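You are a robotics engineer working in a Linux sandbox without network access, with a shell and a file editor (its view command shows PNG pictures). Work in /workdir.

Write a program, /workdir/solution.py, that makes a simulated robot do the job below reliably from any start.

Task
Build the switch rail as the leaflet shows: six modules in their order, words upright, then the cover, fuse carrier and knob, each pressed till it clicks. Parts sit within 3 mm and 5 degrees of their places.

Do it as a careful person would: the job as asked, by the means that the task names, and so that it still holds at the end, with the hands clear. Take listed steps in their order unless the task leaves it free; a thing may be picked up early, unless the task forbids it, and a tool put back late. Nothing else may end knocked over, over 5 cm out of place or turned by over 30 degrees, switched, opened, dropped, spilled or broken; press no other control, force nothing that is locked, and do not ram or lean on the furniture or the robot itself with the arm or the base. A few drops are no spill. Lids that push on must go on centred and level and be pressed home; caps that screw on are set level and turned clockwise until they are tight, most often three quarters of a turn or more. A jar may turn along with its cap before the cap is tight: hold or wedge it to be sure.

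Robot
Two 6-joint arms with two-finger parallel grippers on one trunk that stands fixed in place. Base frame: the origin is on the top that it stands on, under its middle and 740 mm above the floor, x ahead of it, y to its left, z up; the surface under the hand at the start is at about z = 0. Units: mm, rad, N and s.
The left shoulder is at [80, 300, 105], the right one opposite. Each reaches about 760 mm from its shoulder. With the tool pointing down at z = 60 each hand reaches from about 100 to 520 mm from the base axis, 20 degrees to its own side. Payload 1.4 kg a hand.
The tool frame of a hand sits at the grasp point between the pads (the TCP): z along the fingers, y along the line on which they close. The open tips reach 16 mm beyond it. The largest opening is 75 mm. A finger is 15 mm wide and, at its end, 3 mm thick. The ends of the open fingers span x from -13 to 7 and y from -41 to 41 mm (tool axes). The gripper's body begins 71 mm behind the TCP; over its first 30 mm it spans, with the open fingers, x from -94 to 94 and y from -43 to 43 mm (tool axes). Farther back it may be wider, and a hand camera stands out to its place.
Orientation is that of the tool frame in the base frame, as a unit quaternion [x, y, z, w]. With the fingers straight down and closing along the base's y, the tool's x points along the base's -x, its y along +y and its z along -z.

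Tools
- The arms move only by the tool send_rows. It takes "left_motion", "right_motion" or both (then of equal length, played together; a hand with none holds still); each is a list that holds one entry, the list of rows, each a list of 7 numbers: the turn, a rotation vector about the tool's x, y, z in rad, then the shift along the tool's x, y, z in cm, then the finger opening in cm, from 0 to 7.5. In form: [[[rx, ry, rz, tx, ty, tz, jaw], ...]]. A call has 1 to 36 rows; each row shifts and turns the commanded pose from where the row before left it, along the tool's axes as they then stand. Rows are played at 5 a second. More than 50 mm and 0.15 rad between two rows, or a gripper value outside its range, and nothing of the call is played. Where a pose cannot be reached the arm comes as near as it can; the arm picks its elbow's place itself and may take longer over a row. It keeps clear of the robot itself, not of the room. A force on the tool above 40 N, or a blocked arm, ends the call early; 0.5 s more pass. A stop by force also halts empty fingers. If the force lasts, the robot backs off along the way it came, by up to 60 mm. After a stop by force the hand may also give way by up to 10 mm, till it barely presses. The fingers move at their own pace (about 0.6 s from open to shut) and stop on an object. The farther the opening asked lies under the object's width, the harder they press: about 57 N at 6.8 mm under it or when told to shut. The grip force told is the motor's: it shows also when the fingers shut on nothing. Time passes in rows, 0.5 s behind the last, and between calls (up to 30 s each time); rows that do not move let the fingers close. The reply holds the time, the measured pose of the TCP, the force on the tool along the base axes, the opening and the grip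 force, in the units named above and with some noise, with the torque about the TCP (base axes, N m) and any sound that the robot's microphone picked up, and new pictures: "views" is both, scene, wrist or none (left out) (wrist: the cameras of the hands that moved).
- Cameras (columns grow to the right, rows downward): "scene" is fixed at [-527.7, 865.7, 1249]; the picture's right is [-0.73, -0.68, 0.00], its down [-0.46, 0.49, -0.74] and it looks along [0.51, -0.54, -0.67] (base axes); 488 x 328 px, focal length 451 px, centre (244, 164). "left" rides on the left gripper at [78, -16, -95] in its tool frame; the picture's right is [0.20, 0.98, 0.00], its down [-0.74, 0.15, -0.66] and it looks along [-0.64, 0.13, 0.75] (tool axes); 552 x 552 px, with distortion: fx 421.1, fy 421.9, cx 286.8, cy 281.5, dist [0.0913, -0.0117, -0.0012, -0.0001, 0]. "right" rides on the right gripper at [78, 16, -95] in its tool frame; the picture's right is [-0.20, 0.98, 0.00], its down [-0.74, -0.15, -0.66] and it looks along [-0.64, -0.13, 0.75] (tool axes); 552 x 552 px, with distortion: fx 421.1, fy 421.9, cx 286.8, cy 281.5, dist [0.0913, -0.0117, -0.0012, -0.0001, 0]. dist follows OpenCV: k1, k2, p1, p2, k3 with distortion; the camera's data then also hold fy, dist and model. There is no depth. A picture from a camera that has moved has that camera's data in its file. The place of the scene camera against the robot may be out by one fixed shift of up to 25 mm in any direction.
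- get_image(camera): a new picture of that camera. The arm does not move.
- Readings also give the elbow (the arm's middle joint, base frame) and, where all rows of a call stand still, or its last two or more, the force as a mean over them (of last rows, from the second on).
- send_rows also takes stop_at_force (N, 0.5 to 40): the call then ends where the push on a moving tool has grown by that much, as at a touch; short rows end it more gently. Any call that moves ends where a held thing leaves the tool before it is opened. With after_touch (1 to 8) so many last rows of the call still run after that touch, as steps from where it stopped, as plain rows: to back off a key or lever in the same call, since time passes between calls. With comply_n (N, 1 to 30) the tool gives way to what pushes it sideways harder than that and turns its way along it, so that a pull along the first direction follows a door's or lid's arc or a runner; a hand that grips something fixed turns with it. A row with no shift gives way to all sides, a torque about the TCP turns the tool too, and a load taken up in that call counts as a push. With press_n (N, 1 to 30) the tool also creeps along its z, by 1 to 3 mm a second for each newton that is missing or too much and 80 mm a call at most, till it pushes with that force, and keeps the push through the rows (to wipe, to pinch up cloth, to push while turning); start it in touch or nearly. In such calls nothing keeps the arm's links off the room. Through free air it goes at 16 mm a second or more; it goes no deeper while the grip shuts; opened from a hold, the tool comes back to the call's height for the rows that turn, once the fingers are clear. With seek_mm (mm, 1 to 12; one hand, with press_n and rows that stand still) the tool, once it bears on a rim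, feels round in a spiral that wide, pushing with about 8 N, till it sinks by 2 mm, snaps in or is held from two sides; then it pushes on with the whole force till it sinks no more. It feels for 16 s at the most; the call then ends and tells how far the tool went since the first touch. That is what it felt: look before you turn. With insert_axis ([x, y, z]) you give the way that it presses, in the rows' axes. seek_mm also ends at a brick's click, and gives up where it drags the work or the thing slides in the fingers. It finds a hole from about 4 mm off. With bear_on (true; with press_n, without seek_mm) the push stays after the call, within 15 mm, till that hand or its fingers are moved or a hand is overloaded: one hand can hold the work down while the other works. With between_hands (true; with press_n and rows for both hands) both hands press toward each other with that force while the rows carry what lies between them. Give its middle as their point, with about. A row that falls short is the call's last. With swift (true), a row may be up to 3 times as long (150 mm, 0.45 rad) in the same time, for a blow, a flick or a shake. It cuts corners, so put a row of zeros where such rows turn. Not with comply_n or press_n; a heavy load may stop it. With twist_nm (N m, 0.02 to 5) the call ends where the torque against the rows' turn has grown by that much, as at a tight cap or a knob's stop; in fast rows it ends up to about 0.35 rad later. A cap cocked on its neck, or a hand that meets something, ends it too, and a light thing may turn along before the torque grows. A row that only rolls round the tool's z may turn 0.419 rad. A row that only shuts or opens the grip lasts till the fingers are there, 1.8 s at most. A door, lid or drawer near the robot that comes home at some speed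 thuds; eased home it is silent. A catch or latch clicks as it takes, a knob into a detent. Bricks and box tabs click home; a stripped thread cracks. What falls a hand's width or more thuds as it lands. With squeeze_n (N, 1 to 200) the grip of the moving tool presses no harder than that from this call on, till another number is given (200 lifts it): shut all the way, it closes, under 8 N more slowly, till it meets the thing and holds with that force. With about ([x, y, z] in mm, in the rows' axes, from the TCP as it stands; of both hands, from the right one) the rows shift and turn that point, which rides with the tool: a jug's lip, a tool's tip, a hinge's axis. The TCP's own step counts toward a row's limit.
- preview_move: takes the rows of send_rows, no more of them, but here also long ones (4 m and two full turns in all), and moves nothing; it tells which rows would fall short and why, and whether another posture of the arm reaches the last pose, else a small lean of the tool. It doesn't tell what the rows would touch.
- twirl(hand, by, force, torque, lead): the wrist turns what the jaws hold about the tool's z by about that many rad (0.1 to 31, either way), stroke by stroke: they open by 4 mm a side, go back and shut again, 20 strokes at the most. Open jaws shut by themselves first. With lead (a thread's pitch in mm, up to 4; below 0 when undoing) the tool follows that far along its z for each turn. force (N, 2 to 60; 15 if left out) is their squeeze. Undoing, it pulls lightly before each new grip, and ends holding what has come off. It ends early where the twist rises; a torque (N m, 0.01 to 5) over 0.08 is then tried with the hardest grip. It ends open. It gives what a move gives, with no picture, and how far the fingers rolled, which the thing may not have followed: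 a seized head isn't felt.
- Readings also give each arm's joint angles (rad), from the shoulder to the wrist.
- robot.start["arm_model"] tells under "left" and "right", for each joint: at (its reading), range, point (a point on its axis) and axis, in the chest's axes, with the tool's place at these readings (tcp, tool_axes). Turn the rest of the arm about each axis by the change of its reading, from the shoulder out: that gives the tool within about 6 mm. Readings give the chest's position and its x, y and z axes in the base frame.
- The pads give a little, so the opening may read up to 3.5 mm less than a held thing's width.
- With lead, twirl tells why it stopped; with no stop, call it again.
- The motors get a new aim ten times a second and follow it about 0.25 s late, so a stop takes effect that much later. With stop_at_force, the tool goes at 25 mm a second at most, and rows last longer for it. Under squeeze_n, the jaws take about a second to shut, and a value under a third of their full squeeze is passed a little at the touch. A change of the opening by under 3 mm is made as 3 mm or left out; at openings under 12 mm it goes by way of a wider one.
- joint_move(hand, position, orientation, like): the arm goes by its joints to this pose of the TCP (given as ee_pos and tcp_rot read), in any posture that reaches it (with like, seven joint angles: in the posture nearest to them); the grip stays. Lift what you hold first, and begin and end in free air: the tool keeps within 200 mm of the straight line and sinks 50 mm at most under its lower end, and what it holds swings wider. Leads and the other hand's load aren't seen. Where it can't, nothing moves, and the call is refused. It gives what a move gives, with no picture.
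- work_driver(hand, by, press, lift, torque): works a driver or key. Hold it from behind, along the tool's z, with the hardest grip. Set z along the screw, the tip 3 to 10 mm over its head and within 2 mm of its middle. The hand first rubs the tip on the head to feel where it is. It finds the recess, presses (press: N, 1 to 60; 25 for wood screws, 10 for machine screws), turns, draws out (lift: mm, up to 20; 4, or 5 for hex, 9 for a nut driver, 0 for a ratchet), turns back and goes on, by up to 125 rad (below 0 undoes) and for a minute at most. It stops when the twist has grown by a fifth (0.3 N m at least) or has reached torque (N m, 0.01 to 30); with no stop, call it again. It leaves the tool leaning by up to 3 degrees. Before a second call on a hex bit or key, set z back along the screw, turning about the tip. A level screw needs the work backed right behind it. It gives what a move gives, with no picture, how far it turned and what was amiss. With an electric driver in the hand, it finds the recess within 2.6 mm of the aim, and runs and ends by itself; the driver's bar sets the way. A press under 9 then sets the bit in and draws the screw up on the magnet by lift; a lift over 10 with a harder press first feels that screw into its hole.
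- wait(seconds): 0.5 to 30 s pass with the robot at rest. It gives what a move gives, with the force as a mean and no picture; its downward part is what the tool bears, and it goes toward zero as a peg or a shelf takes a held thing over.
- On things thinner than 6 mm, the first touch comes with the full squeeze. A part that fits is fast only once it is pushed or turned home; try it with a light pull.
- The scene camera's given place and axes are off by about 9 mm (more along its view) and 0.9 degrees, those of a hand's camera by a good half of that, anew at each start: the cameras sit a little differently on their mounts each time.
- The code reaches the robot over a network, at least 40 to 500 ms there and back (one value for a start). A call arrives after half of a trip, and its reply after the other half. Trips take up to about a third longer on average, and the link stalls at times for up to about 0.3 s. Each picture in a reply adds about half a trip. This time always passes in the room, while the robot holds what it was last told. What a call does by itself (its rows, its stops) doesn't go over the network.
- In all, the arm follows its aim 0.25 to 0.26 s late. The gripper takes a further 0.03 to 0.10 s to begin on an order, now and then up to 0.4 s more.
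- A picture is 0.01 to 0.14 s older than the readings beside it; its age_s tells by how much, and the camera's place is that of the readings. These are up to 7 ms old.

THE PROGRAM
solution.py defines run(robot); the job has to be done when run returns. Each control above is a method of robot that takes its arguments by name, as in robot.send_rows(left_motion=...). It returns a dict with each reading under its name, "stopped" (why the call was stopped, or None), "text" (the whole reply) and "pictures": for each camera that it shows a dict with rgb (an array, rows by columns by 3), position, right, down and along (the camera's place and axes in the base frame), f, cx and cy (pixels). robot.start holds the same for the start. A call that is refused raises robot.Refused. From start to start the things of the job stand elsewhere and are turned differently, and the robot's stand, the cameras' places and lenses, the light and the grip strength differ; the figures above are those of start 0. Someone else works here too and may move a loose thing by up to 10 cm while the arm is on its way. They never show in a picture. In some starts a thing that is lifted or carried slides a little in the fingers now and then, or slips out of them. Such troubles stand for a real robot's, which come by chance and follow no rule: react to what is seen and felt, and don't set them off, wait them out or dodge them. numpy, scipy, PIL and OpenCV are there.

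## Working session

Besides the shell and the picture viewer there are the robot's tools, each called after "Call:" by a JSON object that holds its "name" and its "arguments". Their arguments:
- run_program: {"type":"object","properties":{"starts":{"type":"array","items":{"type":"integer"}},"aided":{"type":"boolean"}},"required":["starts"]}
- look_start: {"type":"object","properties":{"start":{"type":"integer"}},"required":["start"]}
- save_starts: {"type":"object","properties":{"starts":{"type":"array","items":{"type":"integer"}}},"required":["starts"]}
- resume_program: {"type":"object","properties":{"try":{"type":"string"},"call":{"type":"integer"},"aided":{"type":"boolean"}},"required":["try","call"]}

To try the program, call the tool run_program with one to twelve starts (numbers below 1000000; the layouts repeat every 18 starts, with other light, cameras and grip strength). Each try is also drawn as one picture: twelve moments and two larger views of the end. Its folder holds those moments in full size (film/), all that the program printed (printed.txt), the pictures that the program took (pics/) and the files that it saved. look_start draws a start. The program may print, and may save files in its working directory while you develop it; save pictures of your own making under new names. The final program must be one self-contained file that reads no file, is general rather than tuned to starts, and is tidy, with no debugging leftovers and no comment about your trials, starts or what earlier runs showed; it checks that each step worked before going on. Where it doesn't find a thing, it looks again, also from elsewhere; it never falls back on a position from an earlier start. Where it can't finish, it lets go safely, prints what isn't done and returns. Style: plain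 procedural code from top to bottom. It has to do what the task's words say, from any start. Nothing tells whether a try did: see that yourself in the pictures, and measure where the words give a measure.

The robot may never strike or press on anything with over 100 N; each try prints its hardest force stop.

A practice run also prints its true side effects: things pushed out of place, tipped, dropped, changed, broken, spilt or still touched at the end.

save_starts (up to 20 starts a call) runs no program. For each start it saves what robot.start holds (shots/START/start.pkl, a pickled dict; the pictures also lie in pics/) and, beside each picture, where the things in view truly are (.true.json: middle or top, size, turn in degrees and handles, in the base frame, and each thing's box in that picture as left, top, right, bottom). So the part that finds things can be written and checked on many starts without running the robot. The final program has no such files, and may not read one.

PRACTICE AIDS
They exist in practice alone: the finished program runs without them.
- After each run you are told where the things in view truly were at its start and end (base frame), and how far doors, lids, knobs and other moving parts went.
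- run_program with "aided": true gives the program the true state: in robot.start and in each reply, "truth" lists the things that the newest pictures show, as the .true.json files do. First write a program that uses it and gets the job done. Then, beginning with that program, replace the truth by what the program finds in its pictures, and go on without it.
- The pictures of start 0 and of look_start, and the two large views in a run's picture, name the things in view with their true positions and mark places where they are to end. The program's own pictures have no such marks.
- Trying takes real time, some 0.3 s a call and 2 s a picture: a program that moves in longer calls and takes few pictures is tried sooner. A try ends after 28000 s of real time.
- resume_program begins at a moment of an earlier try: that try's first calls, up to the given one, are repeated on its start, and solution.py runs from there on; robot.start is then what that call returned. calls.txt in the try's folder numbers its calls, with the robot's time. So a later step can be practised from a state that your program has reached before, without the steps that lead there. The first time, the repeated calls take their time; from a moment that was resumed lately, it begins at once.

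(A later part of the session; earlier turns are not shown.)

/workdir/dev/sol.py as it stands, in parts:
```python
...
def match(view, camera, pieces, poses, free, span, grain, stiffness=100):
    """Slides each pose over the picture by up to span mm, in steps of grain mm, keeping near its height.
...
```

```bash
cd /workdir; for d in runs/055_* runs/056_*; do echo "== $d"; grep -h "SLIP\|Trying\|SHORT" $d/log.txt | cut -c1-150; done; echo; grep -n "stopped" runs/056_start140/log.txt | grep -v "as much as" | cut -c1-250; head -50 runs/056_start140/log.txt | cut -c1-180
```

```text
== runs/055_start134
    SHORT ["left hand out of reach, approached as far as the arm can: row 3 (row 3: the arm would meet the robot's body; short by 7.0 mm and 0.0 rad)"
    SHORT ["left hand out of reach, approached as far as the arm can: row 1 (row 1: the arm would meet the robot's body; short by 8.0 mm and 0.0 rad)"
    SHORT ["left hand out of reach, approached as far as the arm can: row 1 (row 1: the arm would meet the robot's body; short by 8.0 mm and 0.0 rad)"
    SHORT ["left hand out of reach, approached as far as the arm can: row 1 (row 1: the arm would meet the robot's body; short by 8.0 mm and 0.0 rad)"
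Trying again: the left hand does not get there.
Trying again: the cover did not come along.
    SLIP cover at [ 351.65 -299.04   48.65] after 4.3 s
== runs/055_start152
Trying again: the white fuse module does not go into its seat.
    SHORT ["left hand out of reach, approached as far as the arm can: row 3 (row 3: the arm would meet the robot's body; short by 10.0 mm and 0.0 rad)
    SHORT ["left hand out of reach, approached as far as the arm can: row 1 (row 1: the arm would meet the robot's body; short by 12.0 mm and 0.0 rad)
    SHORT ["left hand out of reach, approached as far as the arm can: row 1 (row 1: the arm would meet the robot's body; short by 12.0 mm and 0.0 rad)
    SHORT ["left hand out of reach, approached as far as the arm can: row 1 (row 1: the arm would meet the robot's body; short by 12.0 mm and 0.0 rad)
Trying again: the left hand does not get there.
Trying again: the grey dimmer module is not where it was.
== runs/056_start136
== runs/056_start137
== runs/056_start138
== runs/056_start139
== runs/056_start140
== runs/056_start141
Trying again: the left hand did not get there (stopped in row 26 (left hand): the held thing left the tool; the commanded pose is now the measured one
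    SLIP red oven module at [223.86  57.87 109.56] after 8.9 s
Trying again: the red oven module lies the other way round.
Trying again: the left hand did not get there (stopped in row 14 (left hand): the held thing left the tool; the commanded pose is now the measured one
    SLIP grey dimmer module at [362.87 140.96 111.39] after 6.4 s
Trying again: the right hand did not get there (stopped in row 30 (right hand): the held thing left the tool; the commanded pose is now the measured o
    SLIP grey dimmer module at [ 423.06 -297.82   91.4 ] after 11.0 s
    SHORT ['right hand out of reach, approached as far as the arm can: row 1 (row 1: joint 6 at its end (1 is at the shoulder); short by 6.0 mm and 0.
== runs/056_start142
Trying again: the right hand did not get there (stopped in row 5 (right hand): the held thing left the tool; the commanded pose is now the measured on
    SLIP yellow hood module at [229.07 -62.19 112.27] after 6.0 s
Trying again: the yellow hood module lies the other way round.
== runs/056_start143
Trying again: the red oven module is not where it was.
Trying again: the right hand did not get there (stopped in row 8 (right hand): the held thing left the tool; the commanded pose is now the measured on
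    SLIP knob at [216.55 -32.96 105.39] after 6.4 s
== runs/056_start144
Trying again: the red oven module is not where it was.
Trying again: the right hand met something.
Trying again: the right hand met something.
== runs/056_start145
Trying again: the red oven module is not where it was.
Trying again: the left hand did not get there (stopped in row 15 (left hand): the held thing left the tool; the commanded pose is now the measured one
    SLIP yellow hood module at [383.76 187.55 153.5 ] after 6.7 s

112:    t590 None stopped in row 1 (left hand): the force on the tool passed its limit at 53 N (the readings are from after the  [-1.1, -0.3, 0.7]
    rail fit 0.25 [297.  61.]
    leaflet fit [41148, 41113, 41127] [229.12   2.61   0.41] 53
    carton fit [18572, 18568, 18569] [209.57 506.48  -6.32] 42
    carton fit [37235, 37201, 37235] [ 208.62 -502.65    6.55] 47
    cover fit 0.62 [399. 130.]
  1 t233 l grey d spot sure=0.88 shown=0.90 at=[310.4 266.2 11.1] label=grey dimmer module
  2 t233 l yellow spot sure=0.78 shown=0.73 at=[373.8 341.5 11.2] label=yellow hood module
  3 t233 l knob spot sure=0.83 shown=1 at=[482.4 286.7 0.1] label=knob
  4 t233 l blue f spot sure=0.89 shown=1 at=[104.4 64.6 11.1] label=blue fridge module
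  5 t233 l white  spot sure=0.89 shown=1 at=[372.5 343.3 11.2] label=white fuse module
    SWAP white fuse module yellow hood module {'whit': -972, 'blue': -1261, 'grey': -1068, 'red ': -1256, 'yell': -736, 'gree': -1260}
  6 t233 r red ov spot sure=0.87 shown=1 at=[239.2 -180.8 10.8] label=red oven module
  7 t233 r green  spot sure=0.88 shown=0.81 at=[305.5 -109.1 10.7] label=green washer module
  8 t233 r white  spot sure=0.80 shown=0.47 at=[272.3 -280.8 0.0] label=white fuse module
  9 t233 r white  spot sure=0.85 shown=0.80 at=[267.0 -278.6 -0.5] label=white fuse module
 10 t233 r green  spot sure=0.92 shown=1 at=[309.9 -108.6 10.5] label=green washer module
 11 t233 r white  spot sure=0.97 shown=0.22 at=[276.9 -281.3 0.1] label=white fuse module
 12 t233 r knob spot sure=0.60 shown=1 at=[99.1 -165.0 13.5] label=knob
 13 t233 r white  spot sure=0.91 shown=0.39 at=[272.7 -287.6 -0.1] label=white fuse module
 14 t233 r fuse c spot sure=0.41 shown=0.39 at=[326.0 -116.3 5.0] label=fuse carrier
 15 t233 l fuse c spot sure=0.92 shown=1 at=[110.4 -168.9 0.1] label=fuse carrier
 16 t233 r white  spot sure=0.82 shown=0.82 at=[274.2 -277.5 0.3] label=white fuse module
 17 t233 r white  spot sure=0.92 shown=0.88 at=[276.1 -283.4 -0.1] label=white fuse module
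 18 t269 r white  stock sure=0.80 shown=1 moved=[-3.9 1.9 -1.0 -0.7 0.7 0.4]
 19 t269 r red ov stock sure=0.95 shown=0.86 moved=[-1.5 -0.1 -0.6 0.6 1.2 0.4]
 20 t269 r green  stock sure=0.90 shown=1 moved=[-5.5 0.3 -1.7 -0.5 0.1 0.2]
 21 t274 r blue f stock sure=0.93 shown=1 moved=[-0.8 3.1 3.9 0.8 0.1 0.2]
 22 t284 l yellow stock sure=0.84 shown=1 moved=[0.0 -2.4 3.0 0.5 -0.1 0.2]
 23 t287 l grey d stock sure=0.88 shown=1 moved=[-1.0 -0.8 0.3 0.2 0.2 0.2]
 24 t290 l cover stock sure=0.96 shown=1 moved=[0.3 -1.4 -1.6 -0.0 -0.2 0.3]
 25 t290 l knob stock sure=0.94 shown=1 moved=[0.5 -0.6 -2.4 0.0 -0.0 -5.0]
 26 t296 l red ov stock sure=0.89 shown=1 moved=[7.8 -0.7 5.0 -0.2 0.5 -0.1]
 27 t296 l fuse c stock sure=0.93 shown=1 moved=[1.8 -0.1 7.2 -0.3 0.2 -0.4]
checkpoint survey t 296.1 cpu 129 wall 643
 rail [2.9 -0.8 0.0 0.0 0.0 0.4] sightings [6, 4]
PLAN white fuse module right 46 60 tilt 8 [ 272.22 -281.46] -> (array([185.,  15.]), np.float64(1.0)) c0.0
 28 t314 r white  track sure=0.88 shown=1 moved=[1.4 0.4 -0.3 -0.7 0.4 -0.2]
 29 t316 r white  track sure=0.90 shown=1 moved=[-0.1 -0.1 -0.6 -0.1 0.5 0.2]
 30 t320 r white  track sure=0.87 shown=1 moved=[0.8 0.4 -0.3 0.2 0.1 -0.0]
    UNSETTLED [ 0.38 -1.24  0.38  0.16 -0.33 -0.41] [ 0.36 -0.01  2.24  0.97  1.69 -0.82] (array([ 0.35, -0.02,  2.24,  0.97,  1.69, -0.82]), np.float64(0.5680254925640014)) [0.4, 
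    closed 45.0 [ 0.97 -0.86 -0.24  0.2  -0.26  0.44]
 31 t334 r white  load edges=0.91 e0=0.91 e1=0.92 paints=0.91 moved=[-0.8 0.0 -0.4 0.0 0.0 0.0] w=45.00
    t339 None stopped in row 2 (right hand): the force on the tool changed by as much as was asked; the commanded pose now l [-0.4, -1.7, -0.2]
    put [-0.4   0.69  1.53  0.33  0.41  0.13] [-0.4, -1.7, -0.2]
 32 t342 r white  track sure=0.90 shown=1 moved=[1.2 -2.4 1.8 0.1 0.8 0.7]
PLAN white fuse module left 32 46 tilt 0 [185.82  13.29] -> seat c0.2
 33 t357 l white  track sure=0.86 shown=1 moved=[-0.9 -4.3 2.1 -0.3 0.4 0.1]
 34 t359 l white  track sure=0.90 shown=1 moved=[-1.5 -0.4 -0.0 -0.2 0.2 -0.3]
 35 t363 l white  track sure=0.88 shown=0.97 moved=[2.4 0.2 -0.8 0.1 -0.1 0.4]
    closed 31.2 [ 0.87  0.37 -1.36 -0.06 -0.11  0.14]
```

```bash
cd /workdir; sed -n 96,124p runs/056_start140/log.txt | cut -c1-200; echo ----; grep -B60 -A14 "does not go into" runs/055_start152/log.txt | cut -c1-170 | grep -v steady; echo ----; grep -B8 -A2 "met something" runs/056_start144/log.txt | cut -c1-200
```

```text
    pressed 20 [302.39 106.16  58.74] [1.5, -2.9, 20.4]
    down [-1.04  0.61 -0.27  0.96 -0.23 -0.18]
 61 t531 l rail rail ag=0.92 moved=[-0.0 0.4 0.6 -0.3 0.5 0.0] part=[0.2 -0.2 -0.6 0.1 0.1 -0.2]
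 62 t531 l red ov seat edges=0.79 off=[-0.0 0.1 0.7 -0.1 -0.0 -0.0]
checkpoint c1 t 530.6 cpu 159 wall 925
PLAN blue fridge module left 46 60 tilt 37 [103.69  67.67] -> (array([245., 435.]), np.float64(1.0)) c1.1
 63 t545 l blue f track sure=0.94 shown=1 moved=[-0.0 -3.2 2.1 0.2 -0.1 -0.1]
 64 t548 l blue f track sure=0.92 shown=1 moved=[-0.2 -0.4 -0.2 -0.1 -0.0 -0.1]
    closed 45.0 [-1.05  0.44 -0.43 -0.05 -0.2   0.08]
 65 t563 l blue f load edges=0.95 e0=0.95 e1=0.95 paints=0.93 moved=[0.4 0.0 0.2 -0.0 -0.0 0.0] w=45.00
    t569 None stopped in row 2 (left hand): the force on the tool changed by as much as was asked; the commanded pose now li [0.5, 0.0, -0.7]
    put [ 2.5  -1.13  0.88 -0.41 -0.59  0.33] [0.5, 0.0, -0.7]
 66 t572 l blue f track sure=0.93 shown=1 moved=[-2.2 -0.0 0.9 0.5 0.1 0.3]
PLAN blue fridge module left 32 46 tilt 0 [245.3  433.86] -> seat c0.1
 67 t582 l blue f track sure=0.96 shown=1 moved=[1.5 -0.6 1.5 0.4 0.2 -0.3]
 68 t586 l blue f track sure=0.95 shown=0.98 moved=[-0.1 -0.3 -0.4 0.0 0.0 0.1]
    t590 None stopped in row 1 (left hand): the force on the tool passed its limit at 53 N (the readings are from after the  [-1.1, -0.3, 0.7]
    closed 30.9 [ 0.5   0.37 -2.6   0.21 -0.01  0.13]
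 69 t604 l blue f load edges=0.90 e0=0.80 e1=0.90 paints=0.93 moved=[1.4 -0.1 0.7 0.2 -0.6 -0.5] w=30.90
 70 t606 l blue f steady edges=0.64 moved=[-0.0 -0.0 -0.0 0.0 0.0 0.0] w=30.90
 71 t606 l rail rail ag=0.90 moved=[0.6 0.6 0.5 -0.2 0.7 -0.1] part=[3.0 0.3 36.4 0.9 -0.3 -0.1]
 72 t608 l blue f steady edges=0.77 moved=[0.0 -0.0 0.0 0.0 -0.0 0.0] w=30.90
 73 t608 l rail rail ag=0.91 moved=[0.2 0.8 0.3 -0.2 0.7 -0.0] part=[-1.8 0.1 28.5 -0.1 0.7 -0.3]
    probe [0. 0.] [ 0.61  0.08 14.18] [0.56, -0.39, 1.86]
    slid [ 0.47 -0.06  8.1 ]
    t620 snap  [0.9, -3.1, 22.3]
    pressed 20 [303.72  74.14  58.43] [0.9, -3.1, 22.3]
    down [-0.65  1.1  -0.94  0.87 -0.13  0.03]
 74 t625 l rail rail ag=0.94 moved=[-0.1 0.2 1.0 -0.3 0.7 -0.1] part=[-0.7 0.3 -0.7 -0.0 0.1 0.1]
----
    rail fit 0.19 [300. -32.]
    leaflet fit [24423, 24424, 24408] [226.99  -0.11   0.29] 58
    carton fit [32558, 32566, 32574] [209.44 504.06  -6.16] 80
    carton fit [24430, 24432, 24463] [ 209.03 -501.06    7.34] 60
    cover fit 0.54 [375. -17.]
  1 t228 l blue f spot sure=0.85 shown=1 at=[145.6 214.6 11.0] label=blue fridge module
  2 t228 l white  spot sure=0.66 shown=0.64 at=[398.8 207.3 10.9] label=white fuse module
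  3 t228 l knob spot sure=0.78 shown=1 at=[238.6 81.8 -0.2] label=knob
  4 t228 l grey d spot sure=0.69 shown=1 at=[461.8 53.7 10.2] label=grey dimmer module
  5 t228 l red ov spot sure=0.95 shown=0.34 at=[402.9 206.1 11.0] label=red oven module
  6 t228 l yellow spot sure=0.83 shown=0.80 at=[398.9 214.4 10.6] label=yellow hood module
  7 t228 l red ov spot sure=0.64 shown=0.56 at=[171.0 -32.3 11.0] label=red oven module
  8 t228 r green  spot sure=0.82 shown=1 at=[372.6 -204.2 10.5] label=green washer module
  9 t228 r white  spot sure=0.81 shown=1 at=[460.4 -265.0 -0.2] label=white fuse module
 10 t228 r fuse c spot sure=0.98 shown=1 at=[139.3 -392.7 0.0] label=fuse carrier
 11 t228 r red ov spot sure=0.85 shown=0.32 at=[177.4 -34.3 11.1] label=red oven module
 12 t228 r red ov spot sure=0.68 shown=0.95 at=[175.2 -30.1 11.4] label=red oven module
 13 t228 r yellow spot sure=0.90 shown=1 at=[407.1 205.3 11.0] label=yellow hood module
 14 t262 r white  stock sure=0.91 shown=1 moved=[3.8 -4.1 -1.2 -0.3 0.7 -0.3]
 15 t262 r green  stock sure=0.93 shown=1 moved=[2.9 -3.2 -0.8 -0.5 -0.4 0.1]
 16 t275 l red ov stock sure=0.90 shown=1 moved=[-0.6 -3.4 2.4 -0.3 -0.1 -0.1]
 17 t275 l knob stock sure=0.92 shown=1 moved=[0.3 -4.7 4.1 -0.2 -0.4 5.0]
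 18 t291 r blue f stock sure=0.83 shown=1 moved=[3.8 -0.3 7.1 0.2 0.8 0.1]
 19 t307 l yellow stock sure=0.78 shown=1 moved=[-5.0 0.3 0.9 -0.0 -0.4 -0.4]
 20 t312 l grey d stock sure=0.58 shown=1 moved=[5.1 -0.2 -3.3 -0.5 -1.0 0.4]
 21 t312 l cover stock sure=0.93 shown=1 moved=[-1.4 1.3 -2.2 0.2 0.0 0.9]
 22 t324 r fuse c stock sure=0.97 shown=1 moved=[-0.1 2.2 1.2 -0.3 0.4 -0.3]
checkpoint survey t 324.4 cpu 70 wall 241
 rail [3.2 -0.6 0.0 0.0 0.0 -0.2] sightings [4, 5]
PLAN white fuse module right 32 46 tilt 0 [ 464.29 -269.1 ] -> seat c0.1
 23 t336 r white  track sure=0.91 shown=1 moved=[-0.0 0.4 -1.5 -0.1 0.2 0.2]
 24 t338 r white  track sure=0.89 shown=1 moved=[0.4 1.2 0.3 -0.1 0.1 0.2]
 25 t342 r white  track sure=0.92 shown=0.98 moved=[0.3 -0.3 -1.3 0.0 -0.0 -0.2]
    closed 31.2 [ 0.07 -0.49 -1.59  0.15 -0.2   0.26]
 26 t353 r white  load edges=0.91 e0=0.91 e1=0.92 paints=0.94 moved=[0.5 0.0 0.3 -0.0 -0.0 0.0] w=31.20
 28 t355 r rail rail ag=0.98 moved=[-0.6 -0.5 1.5 0.2 0.4 0.2] part=[-3.2 0.3 37.8 0.2 -0.7 179.6]
 30 t362 r white  load edges=0.90 e0=0.90 e1=0.92 paints=0.94 moved=[0.1 -0.0 -0.0 0.0 -0.0 0.0] w=31.20
 32 t364 r rail rail ag=0.97 moved=[-1.3 -0.1 1.7 0.3 0.5 0.2] part=[-0.9 1.8 39.1 0.6 -0.6 179.6]
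 34 t370 r white  load edges=0.92 e0=0.92 e1=0.93 paints=0.94 moved=[0.0 -0.0 -0.0 0.0 -0.0 0.0] w=31.20
 36 t372 r rail rail ag=0.98 moved=[-1.1 -0.0 1.4 0.3 0.5 0.2] part=[0.4 -2.5 39.8 0.7 -0.3 179.6]
 38 t378 r white  load edges=0.91 e0=0.91 e1=0.93 paints=0.94 moved=[0.0 -0.0 -0.0 0.0 -0.0 0.0] w=31.20
 40 t381 r rail rail ag=0.98 moved=[-0.7 -0.2 1.7 0.3 0.4 0.2] part=[-0.3 -0.6 42.0 0.6 -0.1 179.3]
 42 t387 r white  load edges=0.90 e0=0.90 e1=0.92 paints=0.94 moved=[0.0 -0.0 -0.0 0.0 -0.0 0.0] w=31.20
 44 t389 r rail rail ag=0.98 moved=[-0.4 -0.5 2.1 0.4 0.4 0.1] part=[-2.0 -1.6 38.9 0.4 -0.5 179.8]
Trying again: the white fuse module does not go into its seat.
checkpoint sb1 t 393.4 cpu 74 wall 311
    t417 None stopped in row 2 (right hand): the force on the tool changed by as much as was asked; the commanded pose now l [-0.5, 0.1, 0.4]
    put [-0.36 -0.25  0.13  0.08 -0.12 -0.25] [-0.5, 0.1, 0.4]
PLAN white fuse module right 32 46 tilt 0 [ 169.64 -150.25] -> seat c0.5
 46 t434 r white  track sure=0.91 shown=1 moved=[-1.0 -0.9 1.0 0.3 0.6 0.6]
 47 t439 r white  track sure=0.92 shown=0.98 moved=[0.2 0.3 -0.6 0.2 0.0 -0.2]
    closed 31.2 [-0.14  0.33 -1.68  0.11  0.03  0.06]
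 48 t450 r white  load edges=0.93 e0=0.93 e1=0.94 paints=0.94 moved=[0.5 -0.0 0.2 -0.0 -0.0 0.0] w=31.20
 50 t452 r rail rail ag=0.97 moved=[-1.0 -0.1 1.5 0.2 0.4 0.2] part=[1.0 0.1 36.8 0.3 -0.1 -0.7]
 52 t459 r white  load edges=0.93 e0=0.93 e1=0.93 paints=0.94 moved=[0.0 -0.0 -0.0 -0.0 -0.0 0.0] w=31.20
 54 t461 r rail rail ag=0.97 moved=[-0.9 0.0 1.7 0.3 0.5 0.2] part=[1.0 0.7 38.3 0.3 0.2 -0.1]
----
    pressed 20 [ 300.67 -220.53   57.54] [1.1, 2.2, 20.9]
    down [ 1.07 -0.42  0.04  0.3  -0.35 -0.03]
118 t874 r rail rail ag=0.96 moved=[0.8 -1.0 0.2 0.2 1.0 -0.1] part=[-0.0 0.1 -0.5 0.0 -0.3 179.9]
119 t874 r grey d seat edges=0.52 off=[-0.0 0.0 -0.5 -0.0 0.0 0.0]
checkpoint c5 t 873.5 cpu 196 wall 1309
PLAN cover right 58 72 tilt 0 [383.73  11.24] -> seat c2.0
120 t880 r cover track sure=0.97 shown=1 moved=[-2.5 -0.5 0.8 0.4 0.4 0.2]
    t883 None stopped in row 5 (right hand): the force on the tool changed by as much as was asked; the commanded pose now l [-0.3, -0.7, 2.3]
Trying again: the right hand met something.
checkpoint sb2 t 883.3 cpu 197 wall 1318
PLAN cover right 58 72 tilt 0 [381.22  10.73] -> seat c4.7
121 t893 r cover track sure=0.98 shown=1 moved=[-0.0 0.5 0.6 0.5 0.5 0.0]
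    t896 None stopped in row 4 (right hand): the force on the tool changed by as much as was asked; the commanded pose now l [-1.9, -0.5, -0.5]
Trying again: the right hand met something.
checkpoint sb3 t 896.1 cpu 201 wall 1332
PLAN cover left 58 72 tilt 0 [381.17  11.25] -> (array([230., 105.]), np.float64(1.0)) c1.1
```

```bash
cd /workdir; echo "force-limit stops in all logs:"; grep -h -B2 -A1 "passed its limit" runs/0[3-5]*/log.txt | cut -c1-130; grep -c "passed its limit" runs/0[3-5]*/log.txt | grep -v ":0"; echo; grep "steady" runs/055_start152/log.txt | head -22 | cut -c1-150; echo; echo "steady failures by run:"; python3 - <<'E'
import glob,re
for f in sorted(glob.glob('runs/04[789]*/log.txt')+glob.glob('runs/05*/log.txt')):
    e0=None; out=[]
    for l in open(f):
        m=re.match(r'\s*(\d+) t\d+ \w (.{1,6}) load edges=([\d.]+)',l)
        if m: e0=float(m[3])
        m=re.match(r'\s*(\d+) t\d+ \w (.{1,6}) steady edges=([\d.]+) moved=\[(\S+) (\S+) (\S+)',l)
        if m and (float(m[3])<=.55*e0 or sum(float(m[i])**2 for i in (4,5,6))>.81): out.append('%s:%s %.2f'%(m[1],m[2][:3],float(m[3])/e0))
    if out: print(f[5:-8],out)
E
ls runs/056_start144/tr | grep "^12[01]"; ls runs/056_start140/tr | grep "^06[789]"
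```

```text
force-limit stops in all logs:
    pressed 20 [302.87 -65.18  70.82] [-0.5, 3.1, 21.8]
    down [ 1.29  0.42 -2.44  0.37  0.52 -0.08]
    t919 None stopped in row 1 (right hand): the force on the tool passed its limit at 40 N (the readings are from after the [0.6,
143 t920 r rail rail ag=0.78 moved=[0.0 1.2 3.2 2.4 0.4 -0.0] part=[0.6 0.1 -2.4 4.7 -0.5 -179.9]
--
PLAN fuse carrier left 27 41 tilt 45 [157.3   32.18] -> (array([335., 210.]), np.float64(1.0)) c3.4
181 t1394 l fuse c track sure=0.82 shown=1 moved=[-2.2 -27.5 2.6 -19.4 1.1 0.5]
    t1398 None stopped in row 4 (left hand): the force on the tool passed its limit at 56 N (the readings are from after the  [-0.
182 t1398 l fuse c track sure=0.83 shown=1 moved=[-0.2 -0.9 1.1 1.3 -0.1 0.3]
    t1401 None stopped in row 2 (left hand): the force on the tool passed its limit at 42 N (the readings are from after the  [-0.
183 t1401 l fuse c track sure=0.94 shown=1 moved=[-0.1 -0.4 -2.9 41.5 -0.8 2.0]
--
    pressed 20 [302.53  15.58  60.62] [1.9, -2.8, 19.8]
    pressed 30 [301.61  17.28  56.43] [1.0, -3.2, 28.7]
    t897 None stopped in row 7 (left hand): the force on the tool passed its limit at 43 N (the readings are from after the  [-0.1
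    pushed [302.82  16.49  61.18] [-0.1, -2.1, 14.9]
--
    pressed 20 [300.86 -40.5   62.18] [1.3, 3.3, 18.3]
    pressed 30 [299.93 -42.19  57.35] [0.4, 3.4, 29.5]
    t1254 None stopped in row 8 (right hand): the force on the tool passed its limit at 43 N (the readings are from after the [0.4
    pushed [300.88 -40.67  61.34] [0.4, -0.1, 15.9]
--
    pressed 20 [301.12 -39.76  62.58] [0.9, 4.1, 19.0]
    pressed 30 [300.   -41.14  59.08] [0.0, 5.1, 29.0]
    t1324 None stopped in row 9 (right hand): the force on the tool passed its limit at 42 N (the readings are from after the [0.1
    pushed [300.74 -39.42  61.95] [0.1, 1.8, 14.5]
--
    pressed 20 [301.34 -41.01  59.64] [0.7, 3.0, 19.6]
    pressed 30 [300.32 -42.5   55.23] [0.3, 3.0, 28.6]
    t1414 None stopped in row 9 (right hand): the force on the tool passed its limit at 41 N (the readings are from after the [-0.
    pushed [301.26 -40.79  58.09] [-0.1, 0.9, 14.4]
--
    pressed 20 [301.13 -40.62  58.7 ] [2.5, 3.2, 19.1]
    pressed 30 [300.3  -42.22  55.18] [1.0, 4.1, 29.0]
    t1484 None stopped in row 9 (right hand): the force on the tool passed its limit at 44 N (the readings are from after the [0.5
    pushed [300.94 -41.    57.45] [0.5, 1.9, 16.2]
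--
    pressed 20 [301.23 -40.24  61.68] [1.9, 2.9, 18.9]
    pressed 30 [300.21 -42.22  58.79] [1.4, 2.8, 28.4]
    t1548 None stopped in row 8 (right hand): the force on the tool passed its limit at 42 N (the readings are from after the [-0.
    pushed [300.94 -40.81  61.76] [-0.3, 0.8, 14.1]
--
    pressed 20 [301.44 -39.34  60.2 ] [1.5, 2.4, 18.6]
    pressed 30 [300.61 -41.14  55.07] [-0.6, 5.0, 28.8]
    t1611 None stopped in row 9 (right hand): the force on the tool passed its limit at 43 N (the readings are from after the [-0.
    pushed [301.46 -39.51  58.57] [-0.2, 0.6, 14.6]
--
    pressed 20 [301.34 -39.35  53.88] [1.7, 2.3, 18.3]
    pressed 30 [300.12 -40.83  50.79] [1.8, 0.9, 28.3]
    t1711 None stopped in row 10 (right hand): the force on the tool passed its limit at 42 N (the readings are from after th [-1.
    pushed [301.06 -39.61  53.17] [-1.3, 1.9, 15.2]
--
    pressed 20 [301.64 -41.13  59.32] [0.1, 3.7, 19.1]
    pressed 30 [300.52 -42.81  54.81] [-0.2, 4.0, 29.5]
    t1824 None stopped in row 8 (right hand): the force on the tool passed its limit at 41 N (the readings are from after the [-1.
    pushed [301.56 -41.39  58.18] [-1.1, 0.6, 13.8]
--
    pressed 20 [301.04 -40.71  59.42] [2.6, 2.6, 19.1]
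    pressed 30 [300.02 -42.5   55.41] [0.3, 2.5, 28.3]
    t1881 None stopped in row 8 (right hand): the force on the tool passed its limit at 41 N (the readings are from after the [-0.
    pushed [301.26 -41.09  58.29] [-0.8, 1.7, 13.9]
--
    pressed 20 [301.11 -40.55  60.46] [1.1, 2.9, 19.2]
    pressed 30 [300.09 -42.34  56.15] [0.4, 3.6, 28.9]
    t2015 None stopped in row 9 (right hand): the force on the tool passed its limit at 42 N (the readings are from after the [-0.
    pushed [301.03 -41.02  58.64] [-0.2, 1.3, 14.2]
--
    pressed 20 [300.62 -39.63  59.18] [1.3, 2.8, 19.8]
    pressed 30 [300.21 -41.82  54.47] [1.0, 3.3, 29.5]
    t2072 None stopped in row 8 (right hand): the force on the tool passed its limit at 41 N (the readings are from after the [-0.
    pushed [301.14 -40.31  57.84] [-0.8, 1.2, 14.8]
--
    pressed 20 [301.55 -40.52  59.93] [2.0, 3.3, 19.6]
    pressed 30 [300.33 -42.3   55.14] [0.7, 3.0, 29.3]
    t2154 None stopped in row 8 (right hand): the force on the tool passed its limit at 41 N (the readings are from after the [0.0
    pushed [301.37 -40.98  58.62] [0.0, 0.5, 14.0]
--
    pressed 20 [301.45 -40.64  61.42] [1.1, 3.7, 19.1]
    pressed 30 [300.33 -42.03  58.62] [0.6, 5.2, 29.8]
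    t2229 None stopped in row 9 (right hand): the force on the tool passed its limit at 43 N (the readings are from after the [0.2
    pushed [300.96 -40.5   61.4 ] [0.2, 1.7, 15.4]
--
    pressed 20 [301.03 -38.84  62.09] [1.0, 3.4, 18.9]
    pressed 30 [299.8  -40.83  59.08] [0.9, 4.0, 28.4]
    t2328 None stopped in row 9 (right hand): the force on the tool passed its limit at 42 N (the readings are from after the [0.1
    pushed [300.65 -39.3   61.86] [0.1, 1.2, 14.9]
--
    pressed 20 [302.14 -41.45  58.29] [1.6, 4.1, 19.5]
    pressed 30 [301.02 -42.73  54.49] [0.9, 3.4, 28.5]
    t2398 None stopped in row 9 (right hand): the force on the tool passed its limit at 43 N (the readings are from after the [0.3
    pushed [301.76 -41.41  57.38] [0.3, 1.2, 15.4]
--
    pressed 20 [301.75 -39.13  61.51] [2.0, 3.5, 18.9]
    pressed 30 [300.63 -41.02  58.41] [1.6, 3.8, 29.6]
    t2457 None stopped in row 9 (right hand): the force on the tool passed its limit at 42 N (the readings are from after the [0.5
    pushed [301.68 -39.8   61.4 ] [0.5, 1.1, 14.5]
--
    pressed 20 [301.33 -40.13  59.49] [0.3, 3.6, 19.5]
    pressed 30 [299.91 -41.61  55.09] [1.1, 3.6, 29.2]
    t2527 None stopped in row 9 (right hand): the force on the tool passed its limit at 41 N (the readings are from after the [0.0
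    pushed [301.06 -40.09  58.57] [0.0, 0.3, 14.3]
--
    pressed 20 [300.99 -40.98  61.42] [0.7, 1.8, 17.5]
    pressed 30 [300.18 -42.76  58.43] [1.4, 4.8, 29.5]
    t2594 None stopped in row 8 (right hand): the force on the tool passed its limit at 40 N (the readings are from after the [0.3
    pushed [300.72 -41.34  61.6 ] [0.3, 0.1, 15.5]
--
    pressed 20 [301.33 -40.14  60.09] [1.6, 2.9, 20.3]
    pressed 30 [300.41 -41.82  56.08] [0.2, 4.3, 28.7]
    t2668 None stopped in row 9 (right hand): the force on the tool passed its limit at 41 N (the readings are from after the [-0.
    pushed [301.15 -40.31  58.66] [-0.3, 1.0, 14.4]
--
    pressed 20 [300.64 -41.21  58.43] [1.4, 2.1, 18.4]
    pressed 30 [299.51 -43.19  54.33] [1.1, 3.1, 29.9]
    t2728 None stopped in row 9 (right hand): the force on the tool passed its limit at 44 N (the readings are from after the [0.9
    pushed [300.75 -41.88  56.89] [0.9, 0.2, 15.7]
--
    pressed 20 [300.94 -40.71  59.13] [1.0, 2.8, 18.1]
    pressed 30 [299.92 -42.8   54.63] [1.1, 3.6, 27.9]
    t1237 None stopped in row 8 (right hand): the force on the tool passed its limit at 42 N (the readings are from after the [-0.
    pushed [301.06 -41.27  58.21] [-0.8, 1.5, 14.6]
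--
    pressed 20 [300.93 -41.12  59.01] [1.6, 3.9, 19.6]
    pressed 30 [300.01 -42.71  55.11] [0.8, 3.4, 29.7]
    t1371 None stopped in row 9 (right hand): the force on the tool passed its limit at 42 N (the readings are from after the [-0.
    pushed [300.85 -41.28  57.9 ] [-0.5, 0.2, 14.7]
--
    pressed 20 [250.43  10.35  63.11] [-0.1, -3.6, 19.9]
    pressed 30 [249.73  12.13  59.79] [-0.3, -3.8, 29.7]
    t2237 None stopped in row 9 (left hand): the force on the tool passed its limit at 42 N (the readings are from after the  [-0.
    pushed [250.04  10.33  62.43] [-0.2, -1.4, 14.5]
--
 67 t582 l blue f track sure=0.96 shown=1 moved=[1.5 -0.6 1.5 0.4 0.2 -0.3]
 68 t586 l blue f track sure=0.95 shown=0.98 moved=[-0.1 -0.3 -0.4 0.0 0.0 0.1]
    t590 None stopped in row 1 (left hand): the force on the tool passed its limit at 53 N (the readings are from after the  [-1.1
    closed 30.9 [ 0.5   0.37 -2.6   0.21 -0.01  0.13]
runs/037_start41/log.txt:1
runs/041_start43/log.txt:2
runs/042_start75/log.txt:1
runs/043_start80/log.txt:20
runs/046_start80/log.txt:2
runs/048_start109/log.txt:1
runs/056_start140/log.txt:1

 27 t355 r white  steady edges=0.57 moved=[0.0 0.0 0.0 0.0 -0.0 0.0] w=31.20
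 29 t357 r white  steady edges=0.44 moved=[0.0 0.0 0.0 0.0 -0.0 0.0] w=31.20
 31 t364 r white  steady edges=0.53 moved=[0.0 -0.0 0.0 0.0 -0.0 0.0] w=31.20
 33 t366 r white  steady edges=0.47 moved=[0.0 0.0 0.0 0.0 0.0 0.0] w=31.20
 35 t372 r white  steady edges=0.63 moved=[0.0 0.0 0.0 0.0 -0.0 0.0] w=31.20
 37 t374 r white  steady edges=0.47 moved=[0.0 0.0 0.0 0.0 -0.0 0.0] w=31.20
 39 t381 r white  steady edges=0.56 moved=[0.0 -0.0 0.0 0.0 -0.0 0.0] w=31.20
 41 t383 r white  steady edges=0.46 moved=[0.0 -0.0 0.0 0.0 -0.0 0.0] w=31.20
 43 t389 r white  steady edges=0.57 moved=[0.0 0.0 0.0 0.0 -0.0 0.0] w=31.20
 45 t391 r white  steady edges=0.47 moved=[0.0 0.0 0.0 0.0 -0.0 -0.0] w=31.20
 49 t452 r white  steady edges=0.61 moved=[0.0 0.0 0.0 0.0 -0.0 0.0] w=31.20
 51 t454 r white  steady edges=0.45 moved=[0.0 0.0 0.0 0.0 -0.0 0.0] w=31.20
 53 t461 r white  steady edges=0.53 moved=[0.0 0.0 0.0 0.0 -0.0 0.0] w=31.20
 55 t463 r white  steady edges=0.52 moved=[0.0 0.0 0.0 0.0 -0.0 0.0] w=31.20
 72 t599 l red ov steady edges=0.52 moved=[-0.0 -0.0 -0.0 -0.0 0.0 -0.0] w=30.90
 74 t601 l red ov steady edges=0.71 moved=[0.0 -0.0 0.0 -0.0 0.0 -0.0] w=30.90
 93 t773 r blue f steady edges=0.58 moved=[0.0 0.0 0.0 0.0 -0.0 -0.0] w=30.90
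 95 t775 r blue f steady edges=0.64 moved=[0.0 0.0 0.0 0.0 -0.0 0.0] w=30.90
111 t886 r green  steady edges=0.62 moved=[0.0 0.0 0.0 0.0 0.0 -0.0] w=30.90
113 t888 r green  steady edges=0.57 moved=[0.0 0.0 0.0 0.0 0.0 -0.0] w=30.90
131 t1025 r yellow steady edges=0.63 moved=[0.1 0.0 0.0 0.0 -0.0 0.0] w=30.90
133 t1027 r yellow steady edges=0.65 moved=[0.1 0.0 0.0 0.0 -0.0 0.0] w=30.90

steady failures by run:
048_start105 ['27:whi 0.55']
048_start109 ['201:cov 0.27']
055_start152 ['29:whi 0.48', '33:whi 0.52', '37:whi 0.51', '41:whi 0.51', '45:whi 0.52', '51:whi 0.48']
120.pkl
120_right_track.jpg
121.pkl
121_right_track.jpg
067.pkl
067_left_track.jpg
068.pkl
068_left_track.jpg
069.pkl
069_left_load.jpg
```

```bash
cd /workdir; ls; ls dev dev/src; wc -l dev/src/*
```

```text
dev
pics
runs
shots
solution.py
start0
dev:
__pycache__
arm.py
ba.py
ba2.py
ba3.py
bench.py
build.sh
crop.py
dbg.py
e1.py
e50.py
e51.py
e52.py
e53.py
e54.py
e60.py
e61.py
e62.py
e63.py
ed.py
final.py
final_053.py
geo.py
hobs.pkl
hobs2.pkl
kin.py
knobs.pkl
lg.py
lib.py
lying.pkl
mast.npy
mast.py
mast2.py
mont.py
ov.py
p1.txt
p2.txt
plan_all.txt
plan_old.txt
plot.py
prev.pkl
prevR.npy
sag.npy
sag.py
sol.py
src
src_bak_ctx6
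src_bak_ctx7
src_bak_ctx8
src_bak_ctx9
sv.py
t1.py
t10.py
t11.py
t12.py
t13.py
t2.py
t3.py
t4.py
t40.py
t41.py
t42.py
t43.py
t44.py
t45.py
t46.py
t47.py
t48.py
t49.py
t5.py
t50.py
t51.py
t52.py
t53.py
t54.py
t55.py
t56.py
t57.py
t58.py
t59.py
t6.py
t60.py
t61.py
t61.txt
t62.py
t63.py
t64.py
t65.py
t66.py
t67.py
t7.py
t70.py
t71.py
t72.py
t73.py
t74.py
t8.py
t80.py
t81.py
t9.py
tplan.py
tplan2.py
trk.py
v
wrap_chaos.py
wrap_full.py
x_slip.py
zoom.py

dev/src:
1_shapes.py
2_arms.py
3_vision.py
4_survey.py
5_plan.py
6_handling.py
7_fitting.py
9_run.py
   291 dev/src/1_shapes.py
   321 dev/src/2_arms.py
   282 dev/src/3_vision.py
   618 dev/src/4_survey.py
   200 dev/src/5_plan.py
   204 dev/src/6_handling.py
   145 dev/src/7_fitting.py
    72 dev/src/9_run.py
  2133 total
```

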